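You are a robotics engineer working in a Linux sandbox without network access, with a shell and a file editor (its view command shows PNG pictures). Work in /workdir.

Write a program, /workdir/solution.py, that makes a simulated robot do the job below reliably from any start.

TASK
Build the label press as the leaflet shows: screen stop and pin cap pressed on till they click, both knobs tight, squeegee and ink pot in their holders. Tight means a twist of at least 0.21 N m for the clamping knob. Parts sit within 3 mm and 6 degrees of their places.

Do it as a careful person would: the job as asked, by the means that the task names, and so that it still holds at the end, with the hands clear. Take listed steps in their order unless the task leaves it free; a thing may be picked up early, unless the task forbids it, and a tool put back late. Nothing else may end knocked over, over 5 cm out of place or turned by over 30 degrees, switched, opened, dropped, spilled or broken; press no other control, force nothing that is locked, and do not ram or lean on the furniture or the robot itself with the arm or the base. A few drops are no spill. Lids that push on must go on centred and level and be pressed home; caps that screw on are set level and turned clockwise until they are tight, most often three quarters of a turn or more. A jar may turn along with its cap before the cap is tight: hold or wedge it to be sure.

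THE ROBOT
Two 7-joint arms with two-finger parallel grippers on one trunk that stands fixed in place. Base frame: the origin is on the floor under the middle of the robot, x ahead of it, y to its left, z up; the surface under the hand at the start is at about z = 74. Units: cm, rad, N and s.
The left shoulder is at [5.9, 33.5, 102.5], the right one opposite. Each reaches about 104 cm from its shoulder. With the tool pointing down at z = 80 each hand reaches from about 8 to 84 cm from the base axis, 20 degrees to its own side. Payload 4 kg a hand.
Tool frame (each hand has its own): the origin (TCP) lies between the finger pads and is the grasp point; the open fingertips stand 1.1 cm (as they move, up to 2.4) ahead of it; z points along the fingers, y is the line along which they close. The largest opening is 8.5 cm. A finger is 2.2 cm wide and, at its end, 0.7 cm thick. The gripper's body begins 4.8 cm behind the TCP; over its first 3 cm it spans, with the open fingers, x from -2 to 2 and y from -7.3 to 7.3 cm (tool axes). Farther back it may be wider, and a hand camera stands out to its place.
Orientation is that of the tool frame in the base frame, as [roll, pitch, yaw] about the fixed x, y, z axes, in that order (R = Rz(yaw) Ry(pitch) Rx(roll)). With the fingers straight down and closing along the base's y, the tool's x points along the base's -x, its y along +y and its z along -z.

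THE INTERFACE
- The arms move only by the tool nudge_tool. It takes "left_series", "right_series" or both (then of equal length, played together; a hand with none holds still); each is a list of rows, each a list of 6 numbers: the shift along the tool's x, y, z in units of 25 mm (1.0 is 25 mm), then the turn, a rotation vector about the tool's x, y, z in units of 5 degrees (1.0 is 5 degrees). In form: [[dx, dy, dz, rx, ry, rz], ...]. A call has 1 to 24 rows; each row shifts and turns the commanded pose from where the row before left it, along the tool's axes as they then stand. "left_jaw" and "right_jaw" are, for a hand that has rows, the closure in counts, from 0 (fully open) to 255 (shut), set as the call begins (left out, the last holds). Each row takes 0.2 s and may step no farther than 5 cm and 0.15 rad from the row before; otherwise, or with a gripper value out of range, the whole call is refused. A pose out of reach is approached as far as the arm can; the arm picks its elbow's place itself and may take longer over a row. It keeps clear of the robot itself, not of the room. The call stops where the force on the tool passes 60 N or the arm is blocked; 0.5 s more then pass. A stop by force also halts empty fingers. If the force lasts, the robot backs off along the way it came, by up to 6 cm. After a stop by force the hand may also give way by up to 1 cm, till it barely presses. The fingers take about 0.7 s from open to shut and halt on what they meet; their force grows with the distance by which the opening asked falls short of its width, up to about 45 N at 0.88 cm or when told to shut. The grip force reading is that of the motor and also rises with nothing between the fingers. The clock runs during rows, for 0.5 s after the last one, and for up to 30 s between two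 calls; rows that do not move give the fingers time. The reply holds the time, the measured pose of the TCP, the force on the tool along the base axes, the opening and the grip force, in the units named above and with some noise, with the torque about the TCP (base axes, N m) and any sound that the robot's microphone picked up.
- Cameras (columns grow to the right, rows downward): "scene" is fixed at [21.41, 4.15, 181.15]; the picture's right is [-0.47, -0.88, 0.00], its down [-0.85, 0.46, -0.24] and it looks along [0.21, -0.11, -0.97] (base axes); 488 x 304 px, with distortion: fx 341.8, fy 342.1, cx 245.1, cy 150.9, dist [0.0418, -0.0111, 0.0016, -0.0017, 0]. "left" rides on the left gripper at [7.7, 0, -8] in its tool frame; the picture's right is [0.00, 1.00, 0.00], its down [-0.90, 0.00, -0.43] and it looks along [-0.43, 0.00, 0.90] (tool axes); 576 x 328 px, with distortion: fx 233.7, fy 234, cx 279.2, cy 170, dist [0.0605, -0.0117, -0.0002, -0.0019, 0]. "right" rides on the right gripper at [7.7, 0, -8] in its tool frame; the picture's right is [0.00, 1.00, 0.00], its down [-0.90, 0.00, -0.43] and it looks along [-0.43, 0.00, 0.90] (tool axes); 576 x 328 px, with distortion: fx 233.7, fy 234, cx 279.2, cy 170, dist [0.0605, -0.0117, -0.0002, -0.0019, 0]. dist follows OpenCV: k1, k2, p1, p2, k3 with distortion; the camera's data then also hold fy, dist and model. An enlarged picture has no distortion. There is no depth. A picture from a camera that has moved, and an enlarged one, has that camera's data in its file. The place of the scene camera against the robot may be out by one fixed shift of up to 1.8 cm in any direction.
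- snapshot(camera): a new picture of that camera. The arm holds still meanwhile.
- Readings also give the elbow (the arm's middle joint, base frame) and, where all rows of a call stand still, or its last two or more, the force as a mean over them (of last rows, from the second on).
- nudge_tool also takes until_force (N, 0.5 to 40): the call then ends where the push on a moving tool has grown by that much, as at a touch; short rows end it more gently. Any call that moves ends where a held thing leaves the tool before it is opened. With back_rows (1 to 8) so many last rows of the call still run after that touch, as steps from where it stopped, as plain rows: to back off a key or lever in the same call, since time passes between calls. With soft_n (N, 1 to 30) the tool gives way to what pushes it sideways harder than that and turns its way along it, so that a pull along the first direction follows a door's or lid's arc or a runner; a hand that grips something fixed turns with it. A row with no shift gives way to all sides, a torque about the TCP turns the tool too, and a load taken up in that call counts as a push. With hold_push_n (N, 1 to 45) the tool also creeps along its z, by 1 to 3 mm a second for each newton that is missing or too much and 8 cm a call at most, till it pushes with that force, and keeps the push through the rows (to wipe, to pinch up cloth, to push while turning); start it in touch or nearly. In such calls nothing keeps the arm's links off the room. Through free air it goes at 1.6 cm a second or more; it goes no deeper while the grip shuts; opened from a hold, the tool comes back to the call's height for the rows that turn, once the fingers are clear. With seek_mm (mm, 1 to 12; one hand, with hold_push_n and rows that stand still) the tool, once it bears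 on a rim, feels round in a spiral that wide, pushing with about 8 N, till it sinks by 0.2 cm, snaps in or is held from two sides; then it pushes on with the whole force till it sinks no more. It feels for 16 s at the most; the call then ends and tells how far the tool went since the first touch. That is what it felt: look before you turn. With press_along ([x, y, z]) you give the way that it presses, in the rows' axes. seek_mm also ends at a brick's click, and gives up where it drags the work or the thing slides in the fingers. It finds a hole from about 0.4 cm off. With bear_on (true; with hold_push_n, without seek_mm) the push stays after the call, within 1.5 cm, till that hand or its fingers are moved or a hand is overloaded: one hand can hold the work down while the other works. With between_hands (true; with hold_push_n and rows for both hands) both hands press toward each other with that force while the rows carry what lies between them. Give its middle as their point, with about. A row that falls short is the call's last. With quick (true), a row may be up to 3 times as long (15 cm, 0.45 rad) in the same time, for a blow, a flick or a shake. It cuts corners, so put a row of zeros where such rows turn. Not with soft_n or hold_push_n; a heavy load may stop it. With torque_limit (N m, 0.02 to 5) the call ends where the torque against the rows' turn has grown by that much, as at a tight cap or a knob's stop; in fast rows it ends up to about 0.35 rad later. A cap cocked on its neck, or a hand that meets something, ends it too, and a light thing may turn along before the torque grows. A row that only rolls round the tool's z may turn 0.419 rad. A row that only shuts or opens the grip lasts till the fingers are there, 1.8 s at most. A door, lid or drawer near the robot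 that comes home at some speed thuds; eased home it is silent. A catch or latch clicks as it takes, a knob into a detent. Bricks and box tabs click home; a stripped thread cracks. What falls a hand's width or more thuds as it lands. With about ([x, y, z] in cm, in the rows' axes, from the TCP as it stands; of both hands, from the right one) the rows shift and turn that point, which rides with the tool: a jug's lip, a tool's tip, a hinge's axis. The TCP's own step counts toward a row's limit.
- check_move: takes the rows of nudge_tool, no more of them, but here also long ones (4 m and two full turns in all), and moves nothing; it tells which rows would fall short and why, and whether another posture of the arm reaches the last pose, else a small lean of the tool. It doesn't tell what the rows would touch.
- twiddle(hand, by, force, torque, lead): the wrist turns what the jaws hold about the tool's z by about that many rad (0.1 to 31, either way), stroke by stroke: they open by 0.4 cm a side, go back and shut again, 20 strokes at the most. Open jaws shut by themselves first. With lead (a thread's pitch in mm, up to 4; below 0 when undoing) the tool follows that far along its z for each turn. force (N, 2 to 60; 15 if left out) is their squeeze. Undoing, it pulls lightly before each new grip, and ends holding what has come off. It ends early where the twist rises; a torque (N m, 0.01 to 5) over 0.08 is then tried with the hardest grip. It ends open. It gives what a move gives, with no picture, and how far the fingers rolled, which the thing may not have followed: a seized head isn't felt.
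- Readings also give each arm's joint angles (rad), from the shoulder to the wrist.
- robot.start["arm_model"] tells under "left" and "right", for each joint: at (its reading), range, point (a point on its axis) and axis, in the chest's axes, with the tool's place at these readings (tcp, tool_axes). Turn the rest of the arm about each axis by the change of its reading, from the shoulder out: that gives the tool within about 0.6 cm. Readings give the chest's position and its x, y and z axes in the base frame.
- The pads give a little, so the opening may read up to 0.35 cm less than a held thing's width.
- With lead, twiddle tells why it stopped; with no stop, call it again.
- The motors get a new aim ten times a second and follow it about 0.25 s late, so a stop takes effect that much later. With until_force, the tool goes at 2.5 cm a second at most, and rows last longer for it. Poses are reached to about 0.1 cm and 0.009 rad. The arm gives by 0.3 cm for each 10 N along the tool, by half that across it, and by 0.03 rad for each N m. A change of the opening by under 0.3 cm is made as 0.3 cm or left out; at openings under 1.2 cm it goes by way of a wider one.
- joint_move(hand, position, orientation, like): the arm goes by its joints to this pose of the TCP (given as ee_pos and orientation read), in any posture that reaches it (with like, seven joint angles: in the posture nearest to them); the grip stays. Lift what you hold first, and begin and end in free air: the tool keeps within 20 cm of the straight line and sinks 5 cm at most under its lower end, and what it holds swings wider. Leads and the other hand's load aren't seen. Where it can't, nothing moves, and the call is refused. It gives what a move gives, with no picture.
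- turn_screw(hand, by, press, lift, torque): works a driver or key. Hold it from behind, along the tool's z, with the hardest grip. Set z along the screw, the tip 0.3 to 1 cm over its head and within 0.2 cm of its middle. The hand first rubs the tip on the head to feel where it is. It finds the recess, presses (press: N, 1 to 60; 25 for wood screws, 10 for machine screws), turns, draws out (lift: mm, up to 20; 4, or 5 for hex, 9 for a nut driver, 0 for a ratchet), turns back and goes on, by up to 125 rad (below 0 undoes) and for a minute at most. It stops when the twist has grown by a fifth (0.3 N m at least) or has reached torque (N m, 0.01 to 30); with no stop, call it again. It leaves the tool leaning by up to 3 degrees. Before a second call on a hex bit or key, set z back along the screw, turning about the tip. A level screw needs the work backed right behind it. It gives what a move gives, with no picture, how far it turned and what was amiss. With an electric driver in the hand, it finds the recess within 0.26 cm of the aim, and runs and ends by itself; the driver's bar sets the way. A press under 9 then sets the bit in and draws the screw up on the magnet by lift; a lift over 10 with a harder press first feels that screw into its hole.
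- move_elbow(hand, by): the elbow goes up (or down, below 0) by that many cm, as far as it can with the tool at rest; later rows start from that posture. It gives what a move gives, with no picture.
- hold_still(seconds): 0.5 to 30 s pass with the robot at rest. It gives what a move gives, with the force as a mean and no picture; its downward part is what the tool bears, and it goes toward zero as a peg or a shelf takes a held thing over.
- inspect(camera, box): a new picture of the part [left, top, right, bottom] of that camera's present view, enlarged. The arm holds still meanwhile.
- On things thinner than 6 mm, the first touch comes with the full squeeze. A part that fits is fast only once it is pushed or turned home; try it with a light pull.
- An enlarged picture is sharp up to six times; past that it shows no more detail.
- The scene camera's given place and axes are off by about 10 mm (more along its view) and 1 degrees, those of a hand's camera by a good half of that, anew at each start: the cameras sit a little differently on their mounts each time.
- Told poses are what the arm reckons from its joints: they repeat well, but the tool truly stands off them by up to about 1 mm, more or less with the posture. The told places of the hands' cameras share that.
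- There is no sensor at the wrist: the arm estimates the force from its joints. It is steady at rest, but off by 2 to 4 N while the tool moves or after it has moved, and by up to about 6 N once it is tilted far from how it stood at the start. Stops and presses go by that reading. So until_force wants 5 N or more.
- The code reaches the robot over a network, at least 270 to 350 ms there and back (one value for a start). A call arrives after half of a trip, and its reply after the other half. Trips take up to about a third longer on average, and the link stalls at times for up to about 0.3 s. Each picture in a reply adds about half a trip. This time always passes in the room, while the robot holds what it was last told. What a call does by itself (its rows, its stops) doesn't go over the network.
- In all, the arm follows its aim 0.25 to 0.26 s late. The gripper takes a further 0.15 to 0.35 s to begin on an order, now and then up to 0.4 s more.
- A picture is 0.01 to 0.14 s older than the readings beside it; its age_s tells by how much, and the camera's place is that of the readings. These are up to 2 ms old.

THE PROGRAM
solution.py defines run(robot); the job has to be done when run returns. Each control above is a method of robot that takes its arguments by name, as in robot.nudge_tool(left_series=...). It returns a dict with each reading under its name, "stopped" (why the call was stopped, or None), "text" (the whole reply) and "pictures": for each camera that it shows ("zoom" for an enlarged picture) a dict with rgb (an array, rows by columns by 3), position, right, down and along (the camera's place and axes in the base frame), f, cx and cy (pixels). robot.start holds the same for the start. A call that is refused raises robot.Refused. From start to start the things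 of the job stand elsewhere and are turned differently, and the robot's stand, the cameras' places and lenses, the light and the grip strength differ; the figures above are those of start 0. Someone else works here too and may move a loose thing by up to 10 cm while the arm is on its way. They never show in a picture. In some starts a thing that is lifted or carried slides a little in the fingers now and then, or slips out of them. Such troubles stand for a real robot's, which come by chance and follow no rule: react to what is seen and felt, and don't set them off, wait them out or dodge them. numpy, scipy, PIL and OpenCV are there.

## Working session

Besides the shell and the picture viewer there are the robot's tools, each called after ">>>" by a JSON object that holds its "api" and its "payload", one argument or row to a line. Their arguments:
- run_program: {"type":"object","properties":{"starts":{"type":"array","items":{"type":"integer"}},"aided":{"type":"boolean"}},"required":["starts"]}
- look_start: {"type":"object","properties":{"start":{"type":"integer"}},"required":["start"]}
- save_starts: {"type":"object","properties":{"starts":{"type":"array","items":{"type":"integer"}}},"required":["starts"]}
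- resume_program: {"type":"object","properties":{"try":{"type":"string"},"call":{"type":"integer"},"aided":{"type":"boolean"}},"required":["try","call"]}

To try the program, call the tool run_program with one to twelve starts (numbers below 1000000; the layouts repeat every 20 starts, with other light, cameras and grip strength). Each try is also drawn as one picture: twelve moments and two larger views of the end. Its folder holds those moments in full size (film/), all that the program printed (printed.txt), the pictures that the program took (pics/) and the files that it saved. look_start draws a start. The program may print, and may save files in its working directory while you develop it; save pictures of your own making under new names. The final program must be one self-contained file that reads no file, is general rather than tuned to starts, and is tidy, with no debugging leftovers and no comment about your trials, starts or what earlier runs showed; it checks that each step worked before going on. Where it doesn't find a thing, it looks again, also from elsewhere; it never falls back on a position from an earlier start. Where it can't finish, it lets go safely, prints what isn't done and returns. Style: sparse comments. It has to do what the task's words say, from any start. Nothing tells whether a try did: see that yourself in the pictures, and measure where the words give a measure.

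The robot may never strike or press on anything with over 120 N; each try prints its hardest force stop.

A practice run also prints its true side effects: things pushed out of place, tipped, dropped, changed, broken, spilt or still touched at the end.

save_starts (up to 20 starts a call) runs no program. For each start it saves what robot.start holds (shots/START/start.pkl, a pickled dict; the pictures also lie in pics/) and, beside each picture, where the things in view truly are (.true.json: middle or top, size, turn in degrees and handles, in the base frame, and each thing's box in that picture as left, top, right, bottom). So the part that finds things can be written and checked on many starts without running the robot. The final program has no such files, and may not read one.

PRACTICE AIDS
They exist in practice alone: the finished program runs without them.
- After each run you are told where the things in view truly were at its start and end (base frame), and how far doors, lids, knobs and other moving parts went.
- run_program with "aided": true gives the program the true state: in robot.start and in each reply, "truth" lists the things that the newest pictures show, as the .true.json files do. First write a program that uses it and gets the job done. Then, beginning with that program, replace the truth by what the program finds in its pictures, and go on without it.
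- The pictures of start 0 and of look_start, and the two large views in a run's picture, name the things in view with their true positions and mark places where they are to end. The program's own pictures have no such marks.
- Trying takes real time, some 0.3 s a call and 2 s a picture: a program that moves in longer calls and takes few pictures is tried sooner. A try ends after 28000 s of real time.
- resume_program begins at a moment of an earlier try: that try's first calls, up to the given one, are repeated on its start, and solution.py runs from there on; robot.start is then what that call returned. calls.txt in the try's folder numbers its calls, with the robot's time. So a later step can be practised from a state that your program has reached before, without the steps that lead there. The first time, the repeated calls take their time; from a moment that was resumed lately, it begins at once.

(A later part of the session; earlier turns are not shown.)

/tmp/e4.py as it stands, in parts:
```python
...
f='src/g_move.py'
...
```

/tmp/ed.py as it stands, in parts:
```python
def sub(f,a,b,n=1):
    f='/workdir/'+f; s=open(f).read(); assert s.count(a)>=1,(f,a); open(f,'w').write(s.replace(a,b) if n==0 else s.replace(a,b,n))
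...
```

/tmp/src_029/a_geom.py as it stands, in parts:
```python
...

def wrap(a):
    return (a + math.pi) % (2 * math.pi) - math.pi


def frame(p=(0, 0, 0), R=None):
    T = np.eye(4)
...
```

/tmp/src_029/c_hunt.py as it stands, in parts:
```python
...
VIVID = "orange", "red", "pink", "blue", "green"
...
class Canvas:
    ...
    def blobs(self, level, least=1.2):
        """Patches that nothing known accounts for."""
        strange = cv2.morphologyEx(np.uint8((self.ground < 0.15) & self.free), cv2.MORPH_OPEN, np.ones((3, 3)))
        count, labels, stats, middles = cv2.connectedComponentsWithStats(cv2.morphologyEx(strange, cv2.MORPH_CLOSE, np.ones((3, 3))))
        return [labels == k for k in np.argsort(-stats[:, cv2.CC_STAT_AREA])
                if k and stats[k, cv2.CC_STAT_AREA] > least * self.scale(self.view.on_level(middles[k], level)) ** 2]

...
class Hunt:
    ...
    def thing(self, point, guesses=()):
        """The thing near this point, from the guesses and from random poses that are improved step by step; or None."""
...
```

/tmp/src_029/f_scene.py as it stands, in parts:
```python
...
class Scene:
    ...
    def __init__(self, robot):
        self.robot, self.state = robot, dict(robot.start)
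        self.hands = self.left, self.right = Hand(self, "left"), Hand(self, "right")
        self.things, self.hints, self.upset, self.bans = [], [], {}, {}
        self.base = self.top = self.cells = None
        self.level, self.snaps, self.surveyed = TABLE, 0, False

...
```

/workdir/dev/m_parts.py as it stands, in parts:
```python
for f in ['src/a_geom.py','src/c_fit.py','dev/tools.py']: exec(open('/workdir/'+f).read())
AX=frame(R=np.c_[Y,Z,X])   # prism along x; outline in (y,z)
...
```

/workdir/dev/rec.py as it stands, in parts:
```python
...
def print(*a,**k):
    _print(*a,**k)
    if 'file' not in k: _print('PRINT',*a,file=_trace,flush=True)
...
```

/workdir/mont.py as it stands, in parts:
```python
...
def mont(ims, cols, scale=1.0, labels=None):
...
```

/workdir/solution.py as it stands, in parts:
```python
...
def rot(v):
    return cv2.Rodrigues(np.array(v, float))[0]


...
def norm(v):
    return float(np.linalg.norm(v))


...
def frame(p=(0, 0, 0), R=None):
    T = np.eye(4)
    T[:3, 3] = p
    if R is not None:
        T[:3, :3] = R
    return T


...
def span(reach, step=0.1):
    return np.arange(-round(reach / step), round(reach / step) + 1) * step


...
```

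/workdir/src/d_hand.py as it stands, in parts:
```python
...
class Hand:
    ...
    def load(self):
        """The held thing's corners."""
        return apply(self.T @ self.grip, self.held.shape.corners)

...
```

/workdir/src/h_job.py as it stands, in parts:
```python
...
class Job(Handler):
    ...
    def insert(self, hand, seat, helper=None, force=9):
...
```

```bash
cd /workdir && grep -n 'wrap(' dev/*.py | head -3; python3 - <<'E'
exec(open('/tmp/ed.py').read())
sub('src/a_geom.py','''def wrap(a):
    return (a + math.pi) % (2 * math.pi) - math.pi


''','')
sub('src/c_hunt.py','count, labels, stats, middles = cv2.conn','_, labels, stats, middles = cv2.conn')
sub('src/f_scene.py','self.base = self.top = self.cells = None','self.base = self.top = None')
E
grep -n 'self\.cells\b' src/f_scene.py src/g_move.py src/h_job.py; awk 'length>140 && !/#dev$/ {print FILENAME":"FNR": "$0}' src/*.py
```

```text
src/b_models.py:181:             [((x, 0, 1.3), Z, 2.6, 0.8, 0.3) for x in (-3, 0, 3)] + [((0, -1.94, 0.9), Y, 6.5, 0.7, 0.45), ((0, -4, 0.4), Z, 0.8, 0.5, 0.0)])
src/c_hunt.py:194:                 if colour > max(0.15, 0.6 - fit.support) and fit.support > 0.15 and share > max(0.45, 1 - 1.2 * fit.support) and worth > merit:
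src/c_hunt.py:218:         self.telling = self.paints.index(next((paint for paint in VIVID if paint in self.paints), self.shape.solids[self.areas.argmax()][2]))
src/d_hand.py:356:         aloft = [shifted(T, Z * max(0, ALOFT - T[2, 3]) * k + inward * pull) for k, pull in ((1, 0), (1, 0.12), (0.6, 0), (1, 0.25), (1, -0.3))]
src/f_scene.py:52:         merit = np.where(room > size + 2, np.minimum(room - size, 7) - 0.15 * np.maximum(*reach) - np.clip(np.minimum(*reach) - 12, 0, None), -99)
src/f_scene.py:151:         for distance, azimuth, tilt, roll in ((32, 0, 10, -80), (24, -75, 26, 0), (30, 0, 50, 0), (22, 0, 15, 0), (24, 75, 26, 0), (32, 0, 10, 80)):
src/g_move.py:17:         around = np.array([frame(thing.mid + (x, y, 0), rot(Z * a)) for x, y, a in itertools.product(span(3.6, 0.15), span(3.6, 0.15), turns)])
src/g_move.py:77:         merits = [(fit.support + fit.weakest) / 2 + 0.3 * canvas.judge(shape, fit.T)[0] - 0.1 * min(norm(gap(T, fit.T)[:3]), 1.6) for fit in fits]
src/g_move.py:81:         shift = max(np.ptp([view.pixels(apply(fits[k].T, shape.P[::7])) for k in (0, best)], axis=0).max() * norm(view.eye - about[:3, 3]) / view.f
src/h_job.py:289:         ways = list(itertools.product((22, 30), (0, math.pi), np.radians([0, -25, 25, -45, 45]), np.radians([65, 55, 45]), np.radians([0, 90, 180, 270])))
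```

```bash
cd /workdir && python3 - <<'E'
exec(open('/tmp/ed.py').read())
sub('src/b_models.py','''for x in (-3, 0, 3)] + [((0, -1.94''','''for x in (-3, 0, 3)]
            + [((0, -1.94''')
sub('src/c_hunt.py','''                if colour > max(0.15, 0.6 - fit.support) and fit.support > 0.15 and share > max(0.45, 1 - 1.2 * fit.support) and worth > merit:''',
'''                likely = fit.support > 0.15 and colour > max(0.15, 0.6 - fit.support) and share > max(0.45, 1 - 1.2 * fit.support)
                if likely and worth > merit:''')
sub('src/c_hunt.py','''        self.telling = self.paints.index(next((paint for paint in VIVID if paint in self.paints), self.shape.solids[self.areas.argmax()][2]))''',
'''        chief = self.shape.solids[self.areas.argmax()][2]
        self.telling = self.paints.index(next((paint for paint in VIVID if paint in self.paints), chief))''')
sub('src/d_hand.py','''inward * pull) for k, pull in''','''inward * pull)
                 for k, pull in''')
sub('src/f_scene.py','''        merit = np.where(room > size + 2, np.minimum(room - size, 7) - 0.15 * np.maximum(*reach) - np.clip(np.minimum(*reach) - 12, 0, None), -99)''',
'''        strain = 0.15 * np.maximum(*reach) + np.clip(np.minimum(*reach) - 12, 0, None)
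        merit = np.where(room > size + 2, np.minimum(room - size, 7) - strain, -99)''')
sub('src/f_scene.py','''(30, 0, 50, 0), (22, 0, 15, 0),''','''(30, 0, 50, 0),
                                              (22, 0, 15, 0),''')
sub('src/g_move.py','''        around = np.array([frame(thing.mid + (x, y, 0), rot(Z * a)) for x, y, a in itertools.product(span(3.6, 0.15), span(3.6, 0.15), turns)])''',
'''        reach = span(3.6, 0.15)
        around = np.array([frame(thing.mid + (x, y, 0), rot(Z * a)) for x, y, a in itertools.product(reach, reach, turns)])''')
sub('src/g_move.py','''[:3]), 1.6) for fit in fits]''','''[:3]), 1.6)
                  for fit in fits]''')
sub('src/g_move.py','''axis=0).max() * norm(view.eye - about[:3, 3]) / view.f
                    for view in views)''','''axis=0).max()
                    * norm(view.eye - about[:3, 3]) / view.f for view in views)''')
sub('src/h_job.py','''np.radians([0, -25, 25, -45, 45]), np.radians([65, 55, 45]),''','''np.radians([0, -25, 25, -45, 45]),
                                      np.radians([65, 55, 45]),''')
E
./build.sh final && python3 /tmp/unused.py && grep -n '#' solution.py | grep -v -- '# -----' | cut -c1-170; cp solution.py /tmp/final_030.py; cp -r src /tmp/src_030
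```

```text
2622 solution.py
def run
attrs set()
note 0 max line 140 0
200:# Each part's frame has the axes that the base has once the part is fitted: x to the right, y to the back.
365:# A pinch: its middle, the line along which the fingers close, its width, the most and least that the tips pass the middle.
366:# The second list holds spare pinches, which only serve to get a thing out of an awkward place.
564:SWELL = 0.03  # how far outlines may seem to stand out, or in, as a whole
675:# Against the table's colour: the ends of a line in (red - blue, green - purple), its width, the range of brightness.
886:        self.paints = self.shape.paints + ["white"] * ("steel" in self.shape.paints)  # steel glints
1357:        # High up the shoulder is near its dead point, and straight moves wind the arm up.
1533:            place[:, self.G[:, 2, 2] > -0.999] = np.inf  # it is turned in the grasp that sets it on
1629:                hand.lift_elbow(0.95)  # out of the other arm's way
1981:        # One camera tells little of depth, so a slide counts only where it shows across the view.
2091:GIVE = 1.1  # how far the arm yields before the base slides
2189:            # The other hand needs reach and room at the far end of the pin.
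2203:            # From where the pin sets out, its hand's camera does not see the base.
2458:                hand.grip = hand.grip @ END_FOR_END  # it may have been offered with its closed end
2602:                    self.persist(self.fit, self.seat(PLATEN))  # whatever fell may have knocked it off
```

>>> {"api": "run_program", "payload": {
  "starts": [400,401,402,403,405,406,407,408,412,413,414,416]
}}

```text
start 400: the program ran to its end; ended at 1436 s after 722 calls; force stops 0; side effects: none; picture: runs/030_start400/film.png
truly, at the start (base frame, cm): press base middle [50.5, -18.0, 77.3], turned -96.0 degrees; platen post middle [39.2, -1.0, 76.0], turned -30.0 degrees; label platen middle [45.2, 11.7, 75.0], turned -50.0 degrees; hinge block middle [69.6, -2.4, 77.7], turned 156.0 degrees; hinge block middle [59.1, -2.0, 77.7], turned 116.0 degrees; press head middle [65.4, -43.9, 75.7], turned 162.0 degrees; hinge pin middle [66.4, 13.4, 76.4], turned 0.0 degrees; printing screen middle [47.0, -48.9, 74.7], turned 84.0 degrees; clamp bar middle [44.3, 34.5, 74.5], turned 97.0 degrees; squeegee middle [48.7, 22.9, 74.9], turned -97.0 degrees; white ink pot middle [61.5, 31.0, 76.0], turned -6.0 degrees; pin cap middle [68.9, -23.2, 75.0], turned 97.0 degrees; screen stop middle [56.8, 9.4, 74.9], turned -2.0 degrees; clamping knob middle [40.8, -36.2, 75.1], turned -54.0 degrees; clamping knob middle [76.4, -32.9, 75.1], turned 169.0 degrees; leaflet middle [85.3, -3.2, 87.3], turned -96.0 degrees
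truly, at the end (base frame, cm): press base middle [50.5, -18.0, 77.3], turned -96.0 degrees; label platen middle [47.3, -17.6, 78.7], turned -96.0 degrees; hinge block middle [60.3, -24.5, 78.4], turned -96.0 degrees; hinge block middle [61.5, -13.8, 78.4], turned -97.0 degrees; press head middle [58.9, -19.0, 80.9], turned -97.0 degrees; hinge pin middle [60.9, -18.8, 80.4], turned 174.0 degrees; printing screen middle [48.9, -17.7, 80.7], turned -98.0 degrees; clamp bar middle [57.5, -18.8, 80.9], turned 82.0 degrees; squeegee middle [46.4, -8.3, 77.9], turned 84.0 degrees; white ink pot middle [44.6, -26.3, 76.7], turned 46.0 degrees; pin cap middle [60.0, -26.5, 80.5], turned 174.0 degrees; screen stop middle [39.8, -16.9, 77.4], turned -76.0 degrees; clamping knob middle [57.1, -21.8, 82.6], turned 109.0 degrees; clamping knob middle [57.9, -15.9, 82.6], turned 36.0 degrees
the pin cap lies otherwise than was thought
The press is built.

start 401: the program ran to its end; ended at 1647 s after 830 calls; force stops 0; side effects: none; picture: runs/030_start401/film.png
truly, at the start (base frame, cm): press base middle [37.4, -19.7, 77.3], turned -90.0 degrees; platen post middle [37.9, 20.5, 76.0], turned -9.0 degrees; label platen middle [25.5, 2.2, 75.0], turned 143.0 degrees; hinge block middle [41.9, 13.7, 77.7], turned 127.0 degrees; hinge block middle [60.4, -18.7, 77.7], turned -155.0 degrees; press head middle [51.3, -41.2, 75.7], turned -82.0 degrees; hinge pin middle [51.4, 13.4, 76.4], turned 0.0 degrees; printing screen middle [34.2, -47.3, 74.7], turned -91.0 degrees; clamp bar middle [28.4, 20.2, 74.5], turned 17.0 degrees; squeegee middle [48.1, 27.2, 74.9], turned -77.0 degrees; white ink pot middle [31.7, 37.6, 76.0], turned -36.0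 degrees; pin cap middle [33.7, -38.2, 75.0], turned 99.0 degrees; screen stop middle [64.7, 20.6, 74.9], turned -86.0 degrees; clamping knob middle [20.1, -12.7, 75.1], turned -20.0 degrees; clamping knob middle [20.9, -35.3, 75.1], turned 16.0 degrees; leaflet middle [74.4, -9.4, 87.3], turned -86.0 degrees
truly, at the end (base frame, cm): press base middle [37.4, -19.7, 77.3], turned -90.0 degrees; platen post middle [34.2, -19.6, 76.7], turned 90.0 degrees; label platen middle [34.2, -19.7, 78.7], turned -90.0 degrees; hinge block middle [47.9, -25.0, 78.4], turned -90.0 degrees; hinge block middle [47.9, -14.2, 78.4], turned 90.0 degrees; press head middle [45.9, -19.5, 80.9], turned -90.0 degrees; hinge pin middle [47.8, -19.2, 80.4], turned -180.0 degrees; printing screen middle [35.8, -19.7, 80.7], turned -89.0 degrees; clamp bar middle [44.4, -19.5, 80.9], turned -89.0 degrees; squeegee middle [32.4, -10.3, 77.9], turned -90.0 degrees; white ink pot middle [32.3, -28.6, 76.7], turned -20.0 degrees; pin cap middle [47.9, -26.9, 80.4], turned -180.0 degrees; screen stop middle [26.7, -19.7, 77.4], turned 123.0 degrees; clamping knob middle [44.4, -22.5, 82.6], turned -120.0 degrees; clamping knob middle [44.4, -16.5, 82.6], turned 41.0 degrees
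the fingers missed the screen stop
the squeegee is no longer where it lay
the squeegee slipped out of the fingers
The press is built.

start 402: the program ran to its end; ended at 1511 s after 734 calls; force stops 0; side effects: none; picture: runs/030_start402/film.png
truly, at the start (base frame, cm): press base middle [48.6, -23.0, 77.3], turned 90.0 degrees; label platen middle [44.8, 7.8, 75.0], turned 174.0 degrees; hinge block middle [32.7, 3.8, 77.7], turned 60.0 degrees; hinge block middle [29.2, -16.3, 77.7], turned 9.0 degrees; press head middle [67.8, -44.2, 75.7], turned 156.0 degrees; hinge pin middle [56.4, 8.4, 76.4], turned 0.0 degrees; printing screen middle [34.4, -46.4, 74.7], turned -2.0 degrees; clamp bar middle [47.4, -3.3, 74.5], turned 126.0 degrees; squeegee middle [35.9, 26.1, 74.9], turned -121.0 degrees; white ink pot middle [35.5, 9.9, 76.0], turned -174.0 degrees; pin cap middle [49.6, -39.4, 75.0], turned 76.0 degrees; screen stop middle [57.8, 33.0, 74.9], turned -18.0 degrees; clamping knob middle [44.8, -63.8, 75.1], turned 28.0 degrees; clamping knob middle [47.6, -48.8, 75.1], turned -25.0 degrees; leaflet middle [76.0, -15.3, 87.3], turned -94.0 degrees
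truly, at the end (base frame, cm): press base middle [48.6, -23.0, 77.3], turned 90.0 degrees; hinge block middle [38.1, -17.7, 78.4], turned 90.0 degrees; hinge block middle [38.2, -28.4, 78.4], turned 90.0 degrees; press head middle [40.1, -23.0, 80.9], turned 90.0 degrees; hinge pin middle [38.2, -23.4, 80.4], turned -180.0 degrees; printing screen middle [50.1, -23.0, 80.7], turned 90.0 degrees; clamp bar middle [41.5, -23.0, 80.9], turned -90.0 degrees; squeegee middle [53.6, -32.3, 77.9], turned 90.0 degrees; white ink pot middle [53.6, -14.1, 76.7], turned -107.0 degrees; pin cap middle [38.2, -15.7, 80.4], turned -180.0 degrees; clamping knob middle [41.6, -26.0, 82.6], turned -155.0 degrees; clamping knob middle [41.6, -20.0, 82.6], turned -3.0 degrees
The press is built.

start 403: the program ran to its end; ended at 1724 s after 872 calls; force stops 0; side effects: none; picture: runs/030_start403/film.png
truly, at the start (base frame, cm): press base middle [55.4, -17.7, 77.3], turned 97.0 degrees; platen post middle [36.4, -8.2, 76.0], turned -157.0 degrees; label platen middle [47.5, 14.6, 75.0], turned 136.0 degrees; hinge block middle [64.4, 0.8, 77.7], turned 179.0 degrees; hinge block middle [52.2, -41.0, 77.7], turned 37.0 degrees; press head middle [63.8, -59.3, 75.7], turned -93.0 degrees; hinge pin middle [66.4, 13.3, 76.4], turned 0.0 degrees; printing screen middle [47.9, -57.8, 74.7], turned -13.0 degrees; clamp bar middle [43.1, 35.4, 74.5], turned -152.0 degrees; squeegee middle [58.0, 31.6, 74.9], turned -101.0 degrees; white ink pot middle [58.6, 20.3, 76.0], turned 66.0 degrees; pin cap middle [63.2, -35.4, 75.0], turned 111.0 degrees; screen stop middle [73.5, -4.2, 74.9], turned -84.0 degrees; clamping knob middle [40.8, -34.3, 75.1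], turned 141.0 degrees; clamping knob middle [73.1, -36.7, 75.1], turned 177.0 degrees; leaflet middle [88.8, -13.0, 87.3], turned -98.0 degrees
truly, at the end (base frame, cm): press base middle [55.4, -17.7, 77.3], turned 97.0 degrees; hinge block middle [45.7, -24.2, 78.4], turned -83.0 degrees; hinge block middle [44.4, -13.6, 78.4], turned -83.0 degrees; press head middle [47.0, -18.6, 80.9], turned 97.0 degrees; hinge pin middle [45.1, -19.3, 80.4], turned -173.0 degrees; printing screen middle [56.9, -17.4, 80.7], turned 97.0 degrees; clamp bar middle [48.3, -18.4, 80.9], turned 97.0 degrees; squeegee middle [61.5, -26.3, 77.9], turned 97.0 degrees; white ink pot middle [59.3, -8.1, 76.7], turned 56.0 degrees; pin cap middle [44.1, -11.6, 80.4], turned 7.0 degrees; clamping knob middle [48.0, -15.4, 82.6], turned 86.0 degrees; clamping knob middle [48.8, -21.4, 82.6], turned 158.0 degrees
the platen slipped out of the fingers
the pin cap slipped out of the fingers
The press is built.

start 405: the program ran to its end; ended at 1737 s after 895 calls; force stops 0; side effects: none; picture: runs/030_start405/film.png
truly, at the start (base frame, cm): press base middle [34.3, -28.9, 77.3], turned -94.0 degrees; platen post middle [24.4, 13.1, 76.0], turned -6.0 degrees; label platen middle [23.7, 3.6, 75.0], turned 139.0 degrees; hinge block middle [55.8, -31.8, 77.7], turned 119.0 degrees; hinge block middle [30.6, -46.7, 77.7], turned -44.0 degrees; press head middle [55.3, -55.2, 75.7], turned 105.0 degrees; hinge pin middle [51.4, -1.6, 76.4], turned 0.0 degrees; printing screen middle [32.9, -73.5, 74.7], turned -149.0 degrees; clamp bar middle [24.9, -10.8, 74.5], turned -3.0 degrees; squeegee middle [38.9, 8.4, 74.9], turned -120.0 degrees; white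 ink pot middle [45.4, 22.4, 76.0], turned -56.0 degrees; pin cap middle [46.4, -44.2, 75.0], turned 90.0 degrees; screen stop middle [32.1, -0.9, 74.9], turned 109.0 degrees; clamping knob middle [37.4, -46.3, 75.1], turned -89.0 degrees; clamping knob middle [56.9, -72.2, 75.1], turned -166.0 degrees; leaflet middle [73.6, -35.7, 87.3], turned -82.0 degrees
truly, at the end (base frame, cm): press base middle [34.3, -28.9, 77.3], turned -94.0 degrees; platen post middle [31.2, -28.7, 76.7], turned 86.0 degrees; label platen middle [31.2, -28.7, 78.7], turned -94.0 degrees; hinge block middle [44.5, -34.8, 78.4], turned -94.0 degrees; hinge block middle [45.2, -24.1, 78.4], turned 87.0 degrees; press head middle [42.9, -29.4, 80.9], turned -94.0 degrees; hinge pin middle [44.9, -29.1, 80.4], turned -4.0 degrees; printing screen middle [32.8, -28.7, 80.7], turned -93.0 degrees; clamp bar middle [41.4, -29.2, 80.9], turned 86.0 degrees; squeegee middle [30.0, -19.2, 77.9], turned 86.0 degrees; white ink pot middle [28.8, -37.5, 76.7], turned 61.0 degrees; pin cap middle [44.3, -36.8, 80.4], turned 175.0 degrees; screen stop middle [23.7, -28.2, 77.4], turned 54.0 degrees; clamping knob middle [41.6, -26.3, 82.6], turned 36.0 degrees; clamping knob middle [41.2, -32.3, 82.6], turned 106.0 degrees
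the screen slipped out of the fingers
no grasp suits the screen
The press is built.

start 406: the program ran to its end; ended at 1507 s after 752 calls; force stops 0; side effects: none; picture: runs/030_start406/film.png
truly, at the start (base frame, cm): press base middle [37.5, -26.0, 77.3], turned -90.0 degrees; platen post middle [20.5, -20.2, 76.0], turned -93.0 degrees; label platen middle [26.5, -7.2, 75.0], turned -150.0 degrees; hinge block middle [49.7, -11.0, 77.7], turned 47.0 degrees; hinge block middle [57.4, -21.2, 77.7], turned 87.0 degrees; press head middle [53.6, -52.8, 75.7], turned -50.0 degrees; hinge pin middle [51.4, 3.4, 76.4], turned 0.0 degrees; printing screen middle [35.0, -54.8, 74.7], turned -89.0 degrees; clamp bar middle [61.9, -3.0, 74.5], turned -122.0 degrees; squeegee middle [25.2, 15.3, 74.9], turned -120.0 degrees; white ink pot middle [37.2, 1.3, 76.0], turned -155.0 degrees; pin cap middle [48.7, -43.9, 75.0], turned 67.0 degrees; screen stop middle [41.6, -8.4, 74.9], turned 120.0 degrees; clamping knob middle [29.4, -43.8, 75.1], turned -73.0 degrees; clamping knob middle [40.1, -66.5, 75.1], turned 141.0 degrees; leaflet middle [73.9, -32.7, 87.3], turned -95.0 degrees
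truly, at the end (base frame, cm): press base middle [37.5, -26.0, 77.3], turned -90.0 degrees; platen post middle [34.3, -26.0, 76.7], turned 0.0 degrees; hinge block middle [48.0, -31.4, 78.4], turned 90.0 degrees; hinge block middle [48.0, -20.7, 78.4], turned 90.0 degrees; press head middle [46.1, -26.0, 80.9], turned -91.0 degrees; hinge pin middle [48.0, -25.6, 80.4], turned 0.0 degrees; printing screen middle [36.0, -26.0, 80.7], turned -90.0 degrees; clamp bar middle [44.6, -26.1, 80.9], turned 90.0 degrees; squeegee middle [32.5, -16.7, 77.9], turned 90.0 degrees; white ink pot middle [32.5, -35.0, 76.7], turned -164.0 degrees; pin cap middle [48.0, -33.3, 80.4], turned 0.0 degrees; clamping knob middle [44.6, -29.0, 82.6], turned -111.0 degrees; clamping knob middle [44.7, -23.0, 82.6], turned -174.0 degrees
The press is built.

start 407: the program ran to its end; ended at 2723 s after 1518 calls; force stops 0; side effects: lp squeegee on the floor; picture: runs/030_start407/film.png
truly, at the start (base frame, cm): press base middle [42.3, -18.0, 77.3], turned -97.0 degrees; platen post middle [33.6, -0.9, 76.0], turned -16.0 degrees; label platen middle [32.0, 8.7, 75.0], turned 150.0 degrees; hinge block middle [45.1, 20.3, 77.7], turned 134.0 degrees; hinge block middle [68.2, -47.4, 77.7], turned -60.0 degrees; press head middle [58.8, -40.2, 75.7], turned 17.0 degrees; hinge pin middle [56.4, 13.4, 76.4], turned 0.0 degrees; printing screen middle [41.7, -58.4, 74.7], turned 122.0 degrees; clamp bar middle [29.2, 31.3, 74.5], turned 50.0 degrees; squeegee middle [41.4, 33.5, 74.9], turned -83.0 degrees; white ink pot middle [33.2, 20.3, 76.0], turned 10.0 degrees; pin cap middle [49.3, -38.5, 75.0], turned 121.0 degrees; screen stop middle [47.2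, 5.5, 74.9], turned 93.0 degrees; clamping knob middle [33.0, -44.6, 75.1], turned 172.0 degrees; clamping knob middle [38.3, -36.2, 75.1], turned -17.0 degrees; leaflet middle [79.1, -14.2, 87.3], turned -93.0 degrees
truly, at the end (base frame, cm): press base middle [42.4, -18.5, 77.3], turned -98.0 degrees; platen post middle [39.2, -18.1, 76.7], turned 82.0 degrees; hinge block middle [53.6, -14.8, 78.4], turned -99.0 degrees; hinge block middle [52.0, -25.4, 78.4], turned -98.0 degrees; press head middle [50.8, -19.8, 80.9], turned -98.0 degrees; hinge pin middle [52.8, -19.7, 80.4], turned -8.0 degrees; printing screen middle [40.8, -18.3, 80.7], turned -98.0 degrees; clamp bar middle [49.3, -19.5, 80.9], turned 82.0 degrees; squeegee middle [19.6, -68.1, 0.9], turned 94.0 degrees; white ink pot middle [36.1, -26.7, 76.7], turned 2.0 degrees; pin cap middle [51.6, -27.3, 80.4], turned -8.0 degrees; screen stop middle [31.8, -17.0, 77.4], turned 39.0 degrees; clamping knob middle [48.9, -22.6, 82.6], turned -45.0 degrees; clamping knob middle [49.8, -16.6, 82.6], turned -41.0 degrees
the base is not where it was
the hinge pin is not in its place
the squeegee slipped out of the fingers
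the squeegee slipped out of the fingers
Stopping: the squeegee is not to be found
Not done: squeegee

start 408: the program ran to its end; ended at 1469 s after 752 calls; force stops 0; side effects: none; picture: runs/030_start408/film.png
truly, at the start (base frame, cm): press base middle [36.2, -22.5, 77.3], turned -87.0 degrees; platen post middle [42.4, -2.6, 76.0], turned 97.0 degrees; label platen middle [31.0, 5.1, 75.0], turned 129.0 degrees; hinge block middle [67.9, -1.4, 77.7], turned 133.0 degrees; hinge block middle [23.9, -41.5, 77.7], turned -175.0 degrees; press head middle [52.9, -47.4, 75.7], turned 69.0 degrees; hinge pin middle [51.4, 8.4, 76.4], turned 0.0 degrees; printing screen middle [33.1, -66.6, 74.7], turned -41.0 degrees; squeegee middle [39.2, 20.8, 74.9], turned -111.0 degrees; white ink pot middle [29.5, 16.7, 76.0], turned 76.0 degrees; pin cap middle [43.5, -43.1, 75.0], turned 114.0 degrees; screen stop middle [55.5, -10.5, 74.9], turned 69.0 degrees; clamping knob middle [54.0, -20.1, 75.1], turned 153.0 degrees; clamping knob middle [52.2, -38.6, 75.1], turned -27.0 degrees; leaflet middle [70.1, -31.8, 87.3], turned -89.0 degrees
truly, at the end (base frame, cm): press base middle [36.2, -22.5, 77.3], turned -87.0 degrees; platen post middle [33.0, -22.7, 76.7], turned 3.0 degrees; hinge block middle [46.4, -16.5, 78.4], turned 93.0 degrees; hinge block middle [46.9, -27.3, 78.4], turned 93.0 degrees; press head middle [44.7, -22.1, 80.9], turned -87.0 degrees; hinge pin middle [46.6, -21.6, 80.4], turned -177.0 degrees; printing screen middle [34.7, -22.7, 80.7], turned -86.0 degrees; clamp bar middle [43.3, -22.1, 80.9], turned -86.0 degrees; squeegee middle [30.6, -13.5, 77.9], turned 93.0 degrees; white ink pot middle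 [31.8, -31.7, 76.7], turned -50.0 degrees; pin cap middle [47.0, -29.3, 80.4], turned -177.0 degrees; screen stop middle [25.5, -23.1, 77.4], turned -43.0 degrees; clamping knob middle [43.4, -25.2, 82.6], turned 42.0 degrees; clamping knob middle [43.1, -19.2, 82.6], turned -171.0 degrees
the fingers missed the platen post
The press is built.

start 412: the program ran to its end; ended at 1550 s after 800 calls; force stops 0; side effects: none; picture: runs/030_start412/film.png
truly, at the start (base frame, cm): press base middle [44.6, -16.5, 77.3], turned -171.0 degrees; platen post middle [44.8, 11.7, 76.0], turned 64.0 degrees; label platen middle [49.1, 28.8, 75.0], turned 17.0 degrees; hinge block middle [52.1, 1.6, 77.7], turned 35.0 degrees; hinge block middle [30.1, -35.0, 77.7], turned 108.0 degrees; press head middle [54.0, -48.1, 75.7], turned 120.0 degrees; hinge pin middle [51.4, 13.4, 76.4], turned 0.0 degrees; printing screen middle [31.8, -60.8, 74.7], turned -159.0 degrees; clamp bar middle [23.3, 36.2, 74.5], turned 178.0 degrees; squeegee middle [33.8, 31.9, 74.9], turned -70.0 degrees; white ink pot middle [34.1, 21.8, 76.0], turned -58.0 degrees; pin cap middle [50.8, -35.0, 75.0], turned 75.0 degrees; screen stop middle [33.5, 38.7, 74.9], turned -172.0 degrees; clamping knob middle [56.6, -36.9, 75.1], turned 91.0 degrees; clamping knob middle [27.5, -21.0, 75.1], turned 80.0 degrees; leaflet middle [73.6, -6.9, 87.3], turned -89.0 degrees
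truly, at the end (base frame, cm): press base middle [41.6, -16.5, 77.3], turned -172.0 degrees; hinge block middle [37.7, -27.7, 78.4], turned 8.0 degrees; hinge block middle [48.4, -26.2, 78.4], turned 8.0 degrees; press head middle [42.7, -25.0, 80.9], turned -172.0 degrees; hinge pin middle [43.4, -26.9, 80.4], turned 98.0 degrees; printing screen middle [41.3, -15.0, 80.7], turned -172.0 degrees; clamp bar middle [42.5, -23.5, 80.9], turned -172.0 degrees; squeegee middle [50.2, -10.3, 77.9], turned -172.0 degrees; white ink pot middle [32.2, -12.8, 76.7], turned 161.0 degrees; pin cap middle [35.8, -28.0, 80.4], turned 98.0 degrees; clamping knob middle [39.5, -24.0, 82.6], turned 99.0 degrees; clamping knob middle [45.4, -23.1, 82.6], turned -116.0 degrees
the fingers missed the pin cap
The press is built.

start 413: the program ran to its end; ended at 1504 s after 722 calls; force stops 0; side effects: none; picture: runs/030_start413/film.png
truly, at the start (base frame, cm): press base middle [48.3, -19.9, 77.3], turned -92.0 degrees; platen post middle [37.9, 14.8, 76.0], turned 174.0 degrees; label platen middle [52.9, 4.3, 75.0], turned -77.0 degrees; hinge block middle [68.0, -17.4, 77.7], turned 24.0 degrees; hinge block middle [65.9, -33.5, 77.7], turned -83.0 degrees; press head middle [70.5, -57.6, 75.7], turned -45.0 degrees; hinge pin middle [61.4, 8.4, 76.4], turned 0.0 degrees; printing screen middle [43.3, -67.4, 74.7], turned 146.0 degrees; clamp bar middle [36.0, -3.3, 74.5], turned 176.0 degrees; squeegee middle [49.0, 27.6, 74.9], turned -87.0 degrees; white ink pot middle [36.2, 3.2, 76.0], turned -156.0 degrees; pin cap middle [58.4, -36.3, 75.0], turned 112.0 degrees; screen stop middle [44.5, 15.2, 74.9], turned -55.0 degrees; clamping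 knob middle [46.5, -38.1, 75.1], turned 73.0 degrees; clamping knob middle [49.5, -46.4, 75.1], turned -22.0 degrees
truly, at the end (base frame, cm): press base middle [48.3, -19.9, 77.3], turned -92.0 degrees; hinge block middle [59.0, -15.0, 78.4], turned -92.0 degrees; hinge block middle [58.5, -25.7, 78.4], turned -92.0 degrees; press head middle [56.7, -20.3, 80.9], turned -92.0 degrees; hinge pin middle [58.7, -19.9, 80.4], turned -2.0 degrees; printing screen middle [46.6, -19.8, 80.7], turned -92.0 degrees; clamp bar middle [55.2, -20.3, 80.9], turned 88.0 degrees; squeegee middle [43.7, -10.4, 77.9], turned 88.0 degrees; white ink pot middle [42.9, -28.7, 76.7], turned -18.0 degrees; pin cap middle [58.4, -27.7, 80.4], turned -2.0 degrees; clamping knob middle [55.4, -17.3, 82.6], turned -106.0 degrees; clamping knob middle [55.2, -23.3, 82.6], turned 40.0 degrees
The press is built.

start 414: the program ran to its end; ended at 1559 s after 803 calls; force stops 0; side effects: none; picture: runs/030_start414/film.png
truly, at the start (base frame, cm): press base middle [39.6, -21.4, 77.3], turned 179.0 degrees; platen post middle [44.3, -2.9, 76.0], turned -75.0 degrees; label platen middle [33.4, 7.7, 75.0], turned 1.0 degrees; hinge block middle [40.6, 15.3, 77.7], turned -8.0 degrees; hinge block middle [54.0, -50.2, 77.7], turned 175.0 degrees; press head middle [55.0, -62.3, 75.7], turned 64.0 degrees; hinge pin middle [56.4, 8.4, 76.4], turned 0.0 degrees; printing screen middle [35.1, -56.2, 74.7], turned -67.0 degrees; clamp bar middle [61.2, 11.4, 74.5], turned 96.0 degrees; squeegee middle [49.7, 25.8, 74.9], turned -84.0 degrees; white ink pot middle [50.7, -3.7, 76.0], turned -164.0 degrees; pin cap middle [44.0, -41.8, 75.0], turned 63.0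 degrees; screen stop middle [57.5, -12.3, 74.9], turned -133.0 degrees; clamping knob middle [34.0, -41.5, 75.1], turned -90.0 degrees; clamping knob middle [25.6, -40.9, 75.1], turned -144.0 degrees; leaflet middle [78.7, -12.5, 87.3], turned -85.0 degrees
truly, at the end (base frame, cm): press base middle [39.6, -21.3, 77.3], turned 179.0 degrees; hinge block middle [44.7, -32.0, 78.4], turned 178.0 degrees; hinge block middle [33.9, -31.7, 78.4], turned 179.0 degrees; press head middle [39.4, -29.9, 80.9], turned 178.0 degrees; hinge pin middle [39.8, -31.8, 80.4], turned 88.0 degrees; printing screen middle [39.7, -19.8, 80.7], turned 179.0 degrees; clamp bar middle [39.6, -28.4, 80.9], turned 179.0 degrees; squeegee middle [48.9, -16.6, 77.9], turned 179.0 degrees; white ink pot middle [30.9, -16.1, 76.7], turned -75.0 degrees; pin cap middle [32.0, -31.6, 80.4], turned 88.0 degrees; screen stop middle [39.8, -10.7, 77.4], turned 74.0 degrees; clamping knob middle [36.5, -28.3, 82.6], turned -56.0 degrees; clamping knob middle [42.5, -28.5, 82.6], turned 90.0 degrees
the fingers missed the platen post
The press is built.

start 416: the program ran to its end; ended at 1522 s after 759 calls; force stops 0; side effects: none; picture: runs/030_start416/film.png
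truly, at the start (base frame, cm): press base middle [42.5, -21.0, 77.3], turned -90.0 degrees; platen post middle [33.0, -4.5, 76.0], turned 89.0 degrees; label platen middle [32.2, 4.4, 75.0], turned 25.0 degrees; hinge block middle [50.3, 2.3, 77.7], turned 141.0 degrees; hinge block middle [57.9, -53.8, 77.7], turned -106.0 degrees; press head middle [32.1, -48.1, 75.7], turned -157.0 degrees; hinge pin middle [56.4, 8.4, 76.4], turned 0.0 degrees; printing screen middle [40.6, -60.9, 74.7], turned 87.0 degrees; clamp bar middle [63.7, -11.4, 74.5], turned -110.0 degrees; squeegee middle [40.3, 23.4, 74.9], turned -98.0 degrees; white ink pot middle [49.8, 17.8, 76.0], turned -5.0 degrees; pin cap middle [52.5, -38.3, 75.0], turned 102.0 degrees; screen stop middle [31.2, 25.4, 74.9], turned 72.0 degrees; clamping knob middle [26.3, -25.7, 75.1], turned -171.0 degrees; clamping knob middle [53.0, -45.8, 75.1], turned 72.0 degrees; leaflet middle [79.6, -17.9, 87.3], turned -94.0 degrees
truly, at the end (base frame, cm): press base middle [42.5, -21.0, 77.3], turned -90.0 degrees; hinge block middle [53.0, -15.7, 78.4], turned -91.0 degrees; hinge block middle [53.0, -26.4, 78.4], turned -90.0 degrees; press head middle [51.0, -21.1, 80.9], turned -91.0 degrees; hinge pin middle [53.0, -20.7, 80.4], turned -1.0 degrees; printing screen middle [41.0, -21.0, 80.7], turned -90.0 degrees; clamp bar middle [49.5, -21.0, 80.9], turned 90.0 degrees; squeegee middle [37.5, -11.7, 77.9], turned 90.0 degrees; white ink pot middle [37.4, -29.9, 76.7], turned 128.0 degrees; pin cap middle [52.9, -28.4, 80.5], turned -1.0 degrees; clamping knob middle [49.6, -18.1, 82.6], turned 117.0 degrees; clamping knob middle [49.5, -24.1, 82.6], turned -29.0 degrees
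the fingers missed the clamp bar
The press is built.
```

```bash
cd /workdir && ls runs/030_start407 && head -c 600 runs/030_start407/calls.txt && ls runs/030_start407/pics | wc -l; cat runs/030_start407/printed.txt
```

```text
calls.txt
film
film.png
pics
printed.txt
solution.py
1 7.8 s joint_move
2 8.0 s check_move
3 9.0 s nudge_tool
4 9.3 s check_move
5 19.4 s joint_move
6 19.7 s check_move
7 20.7 s nudge_tool
8 20.9 s snapshot
9 21.4 s check_move
10 29.0 s joint_move
11 29.3 s check_move
12 30.3 s nudge_tool
13 30.5 s snapshot
14 38.4 s joint_move
15 38.7 s check_move
16 39.6 s nudge_tool
17 39.9 s check_move
18 43.8 s joint_move
19 44.1 s check_move
20 45.0 s nudge_tool
21 45.3 s snapshot
22 45.7 s check_move
23 50.4 s joint_move
24 50.7 s check_move
25 51.6 s nudge_tool
26 51.9 s snapshot
27 52.4 s check_move
28 58.9 s joint_move
29 59.2 s check_move
30 60.2 s nu720
the base is not where it was
the hinge pin is not in its place
the squeegee slipped out of the fingers
the squeegee slipped out of the fingers
Stopping: the squeegee is not to be found
Not done: squeegee
```

View /workdir/runs/030_start407/film.png

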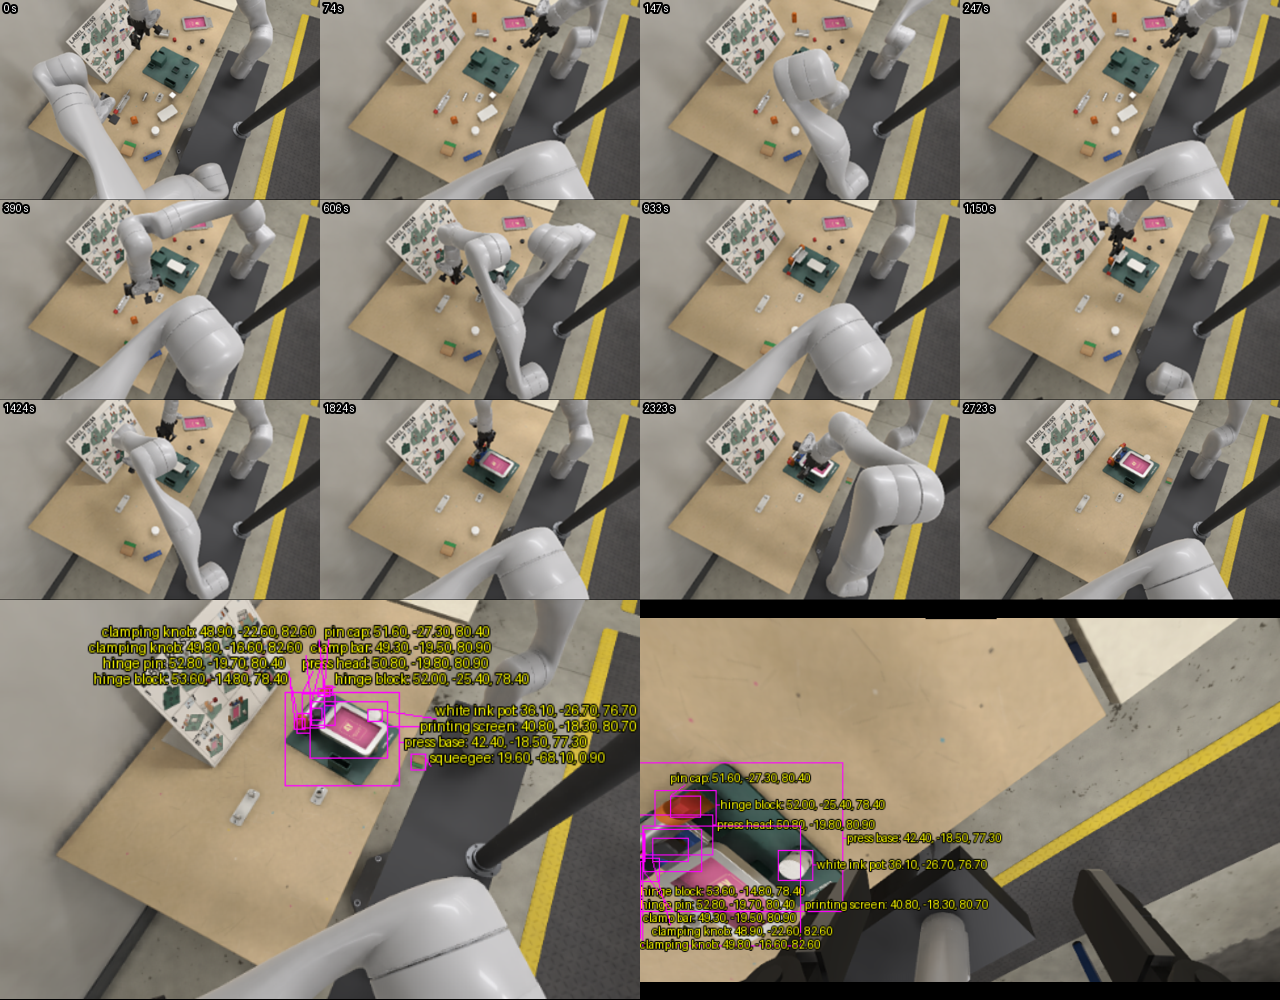

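```bash
cd /workdir && ls runs/030_start407/pics | head -4; cat mont.py | head -20; python3 - <<'E'
import glob,json,re
calls={int(l.split()[0]):l.split() for l in open('runs/030_start407/calls.txt') if l[0].isdigit()}
fs=sorted(glob.glob('runs/030_start407/pics/*.json'))
print(open(fs[-1]).read()[:400])
pc=[n for n,c in calls.items() if c[3] in('snapshot','inspect')]
print(len(fs),len(pc))
print([ (n,c[1]) for n,c in calls.items() if c[3]=='twiddle'])
E
```

```text
000_left.json
000_left.png
000_right.json
000_right.png
import sys, cv2, numpy as np
def mont(ims, cols, scale=1.0, labels=None):
    ims=[cv2.resize(i,None,fx=scale,fy=scale,interpolation=cv2.INTER_CUBIC if scale>1 else cv2.INTER_AREA) for i in ims]
    h=max(i.shape[0] for i in ims); w=max(i.shape[1] for i in ims)
    rows=(len(ims)+cols-1)//cols
    out=np.zeros((rows*h,cols*w,3),np.uint8)
    for k,i in enumerate(ims):
        if i.ndim==2: i=cv2.cvtColor(i,cv2.COLOR_GRAY2BGR)
        i=i.copy()
        if labels: cv2.putText(i,str(labels[k]),(3,14),0,0.45,(0,255,255),1)
        out[k//cols*h:k//cols*h+i.shape[0],k%cols*w:k%cols*w+i.shape[1]]=i
    return out
if __name__=='__main__':
    out,cols,scale=sys.argv[1],int(sys.argv[2]),float(sys.argv[3])
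    fs=sys.argv[4:]
    cv2.imwrite(out,mont([cv2.imread(f) for f in fs],cols,scale,[f.split('/')[-1][:-4] for f in fs]))
{"position": [48.8, -14.13, 94.07], "right": [-0.139, -0.9903, -0.0001], "down": [-0.8939, 0.1254, 0.4304], "along": [-0.4261, 0.0599, -0.9027], "f": 239.0, "cx": 278.4, "cy": 168.7, "age_s": 0.022}
360 357
[(999, '1580.9'), (1014, '1657.4'), (1016, '1722.5'), (1018, '1755.2'), (1053, '1824.4'), (1068, '1903.8'), (1070, '1972.9'), (1072, '1992.9'), (1080, '2020.6')]
```

```bash
cd /workdir && python3 - <<'E'
import glob,json,re,cv2,sys
sys.path.insert(0,'.')
from mont import mont
d='runs/030_start407'
calls={int(l.split()[0]):l.split() for l in open(d+'/calls.txt') if l[0].isdigit()}
fs=sorted(glob.glob(d+'/pics/*.png'))[3:]
pc=[n for n,c in calls.items() if c[3] in('snapshot','inspect')]
sel=[(n,f) for n,f in zip(pc,fs) if 1140<n<1260]
print([(n,calls[n][1],json.load(open(f[:-3]+'json'))['position']) for n,f in sel][:30])
cv2.imwrite('view/a.png',mont([cv2.imread(f) for n,f in sel[:30]],5,0.5,[f'{n} {calls[n][1]}' for n,f in sel[:30]]))
E
```

```text
[(1148, '2121.8', [42.1, -38.0, 110.04]), (1154, '2130.9', [68.01, -40.18, 109.97]), (1160, '2137.9', [45.25, -76.11, 109.91]), (1161, '2138.7', [21.86, -40.3, 110.02]), (1165, '2141.1', [66.02, -14.41, 109.97]), (1170, '2147.3', [66.02, -14.4, 109.95]), (1175, '2154.6', [51.74, -7.21, 107.9]), (1182, '2168.8', [51.75, -7.21, 107.89]), (1191, '2187.9', [42.47, -18.58, 111.02]), (1197, '2196.6', [43.27, -35.09, 106.85]), (1206, '2215.8', [31.48, -6.33, 106.67]), (1210, '2219.4', [52.22, -8.29, 103.64]), (1215, '2229.2', [54.27, -21.2, 100.32]), (1219, '2235.5', [42.47, 0.59, 100.41]), (1227, '2251.1', [52.24, -8.04, 103.52]), (1232, '2261.0', [53.98, 15.01, 110.77]), (1240, '2276.3', [43.08, 2.61, 106.69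]), (1245, '2284.0', [53.95, 31.61, 106.63]), (1250, '2292.8', [51.65, -6.65, 106.02]), (1255, '2307.9', [54.34, -19.36, 102.74])]
```

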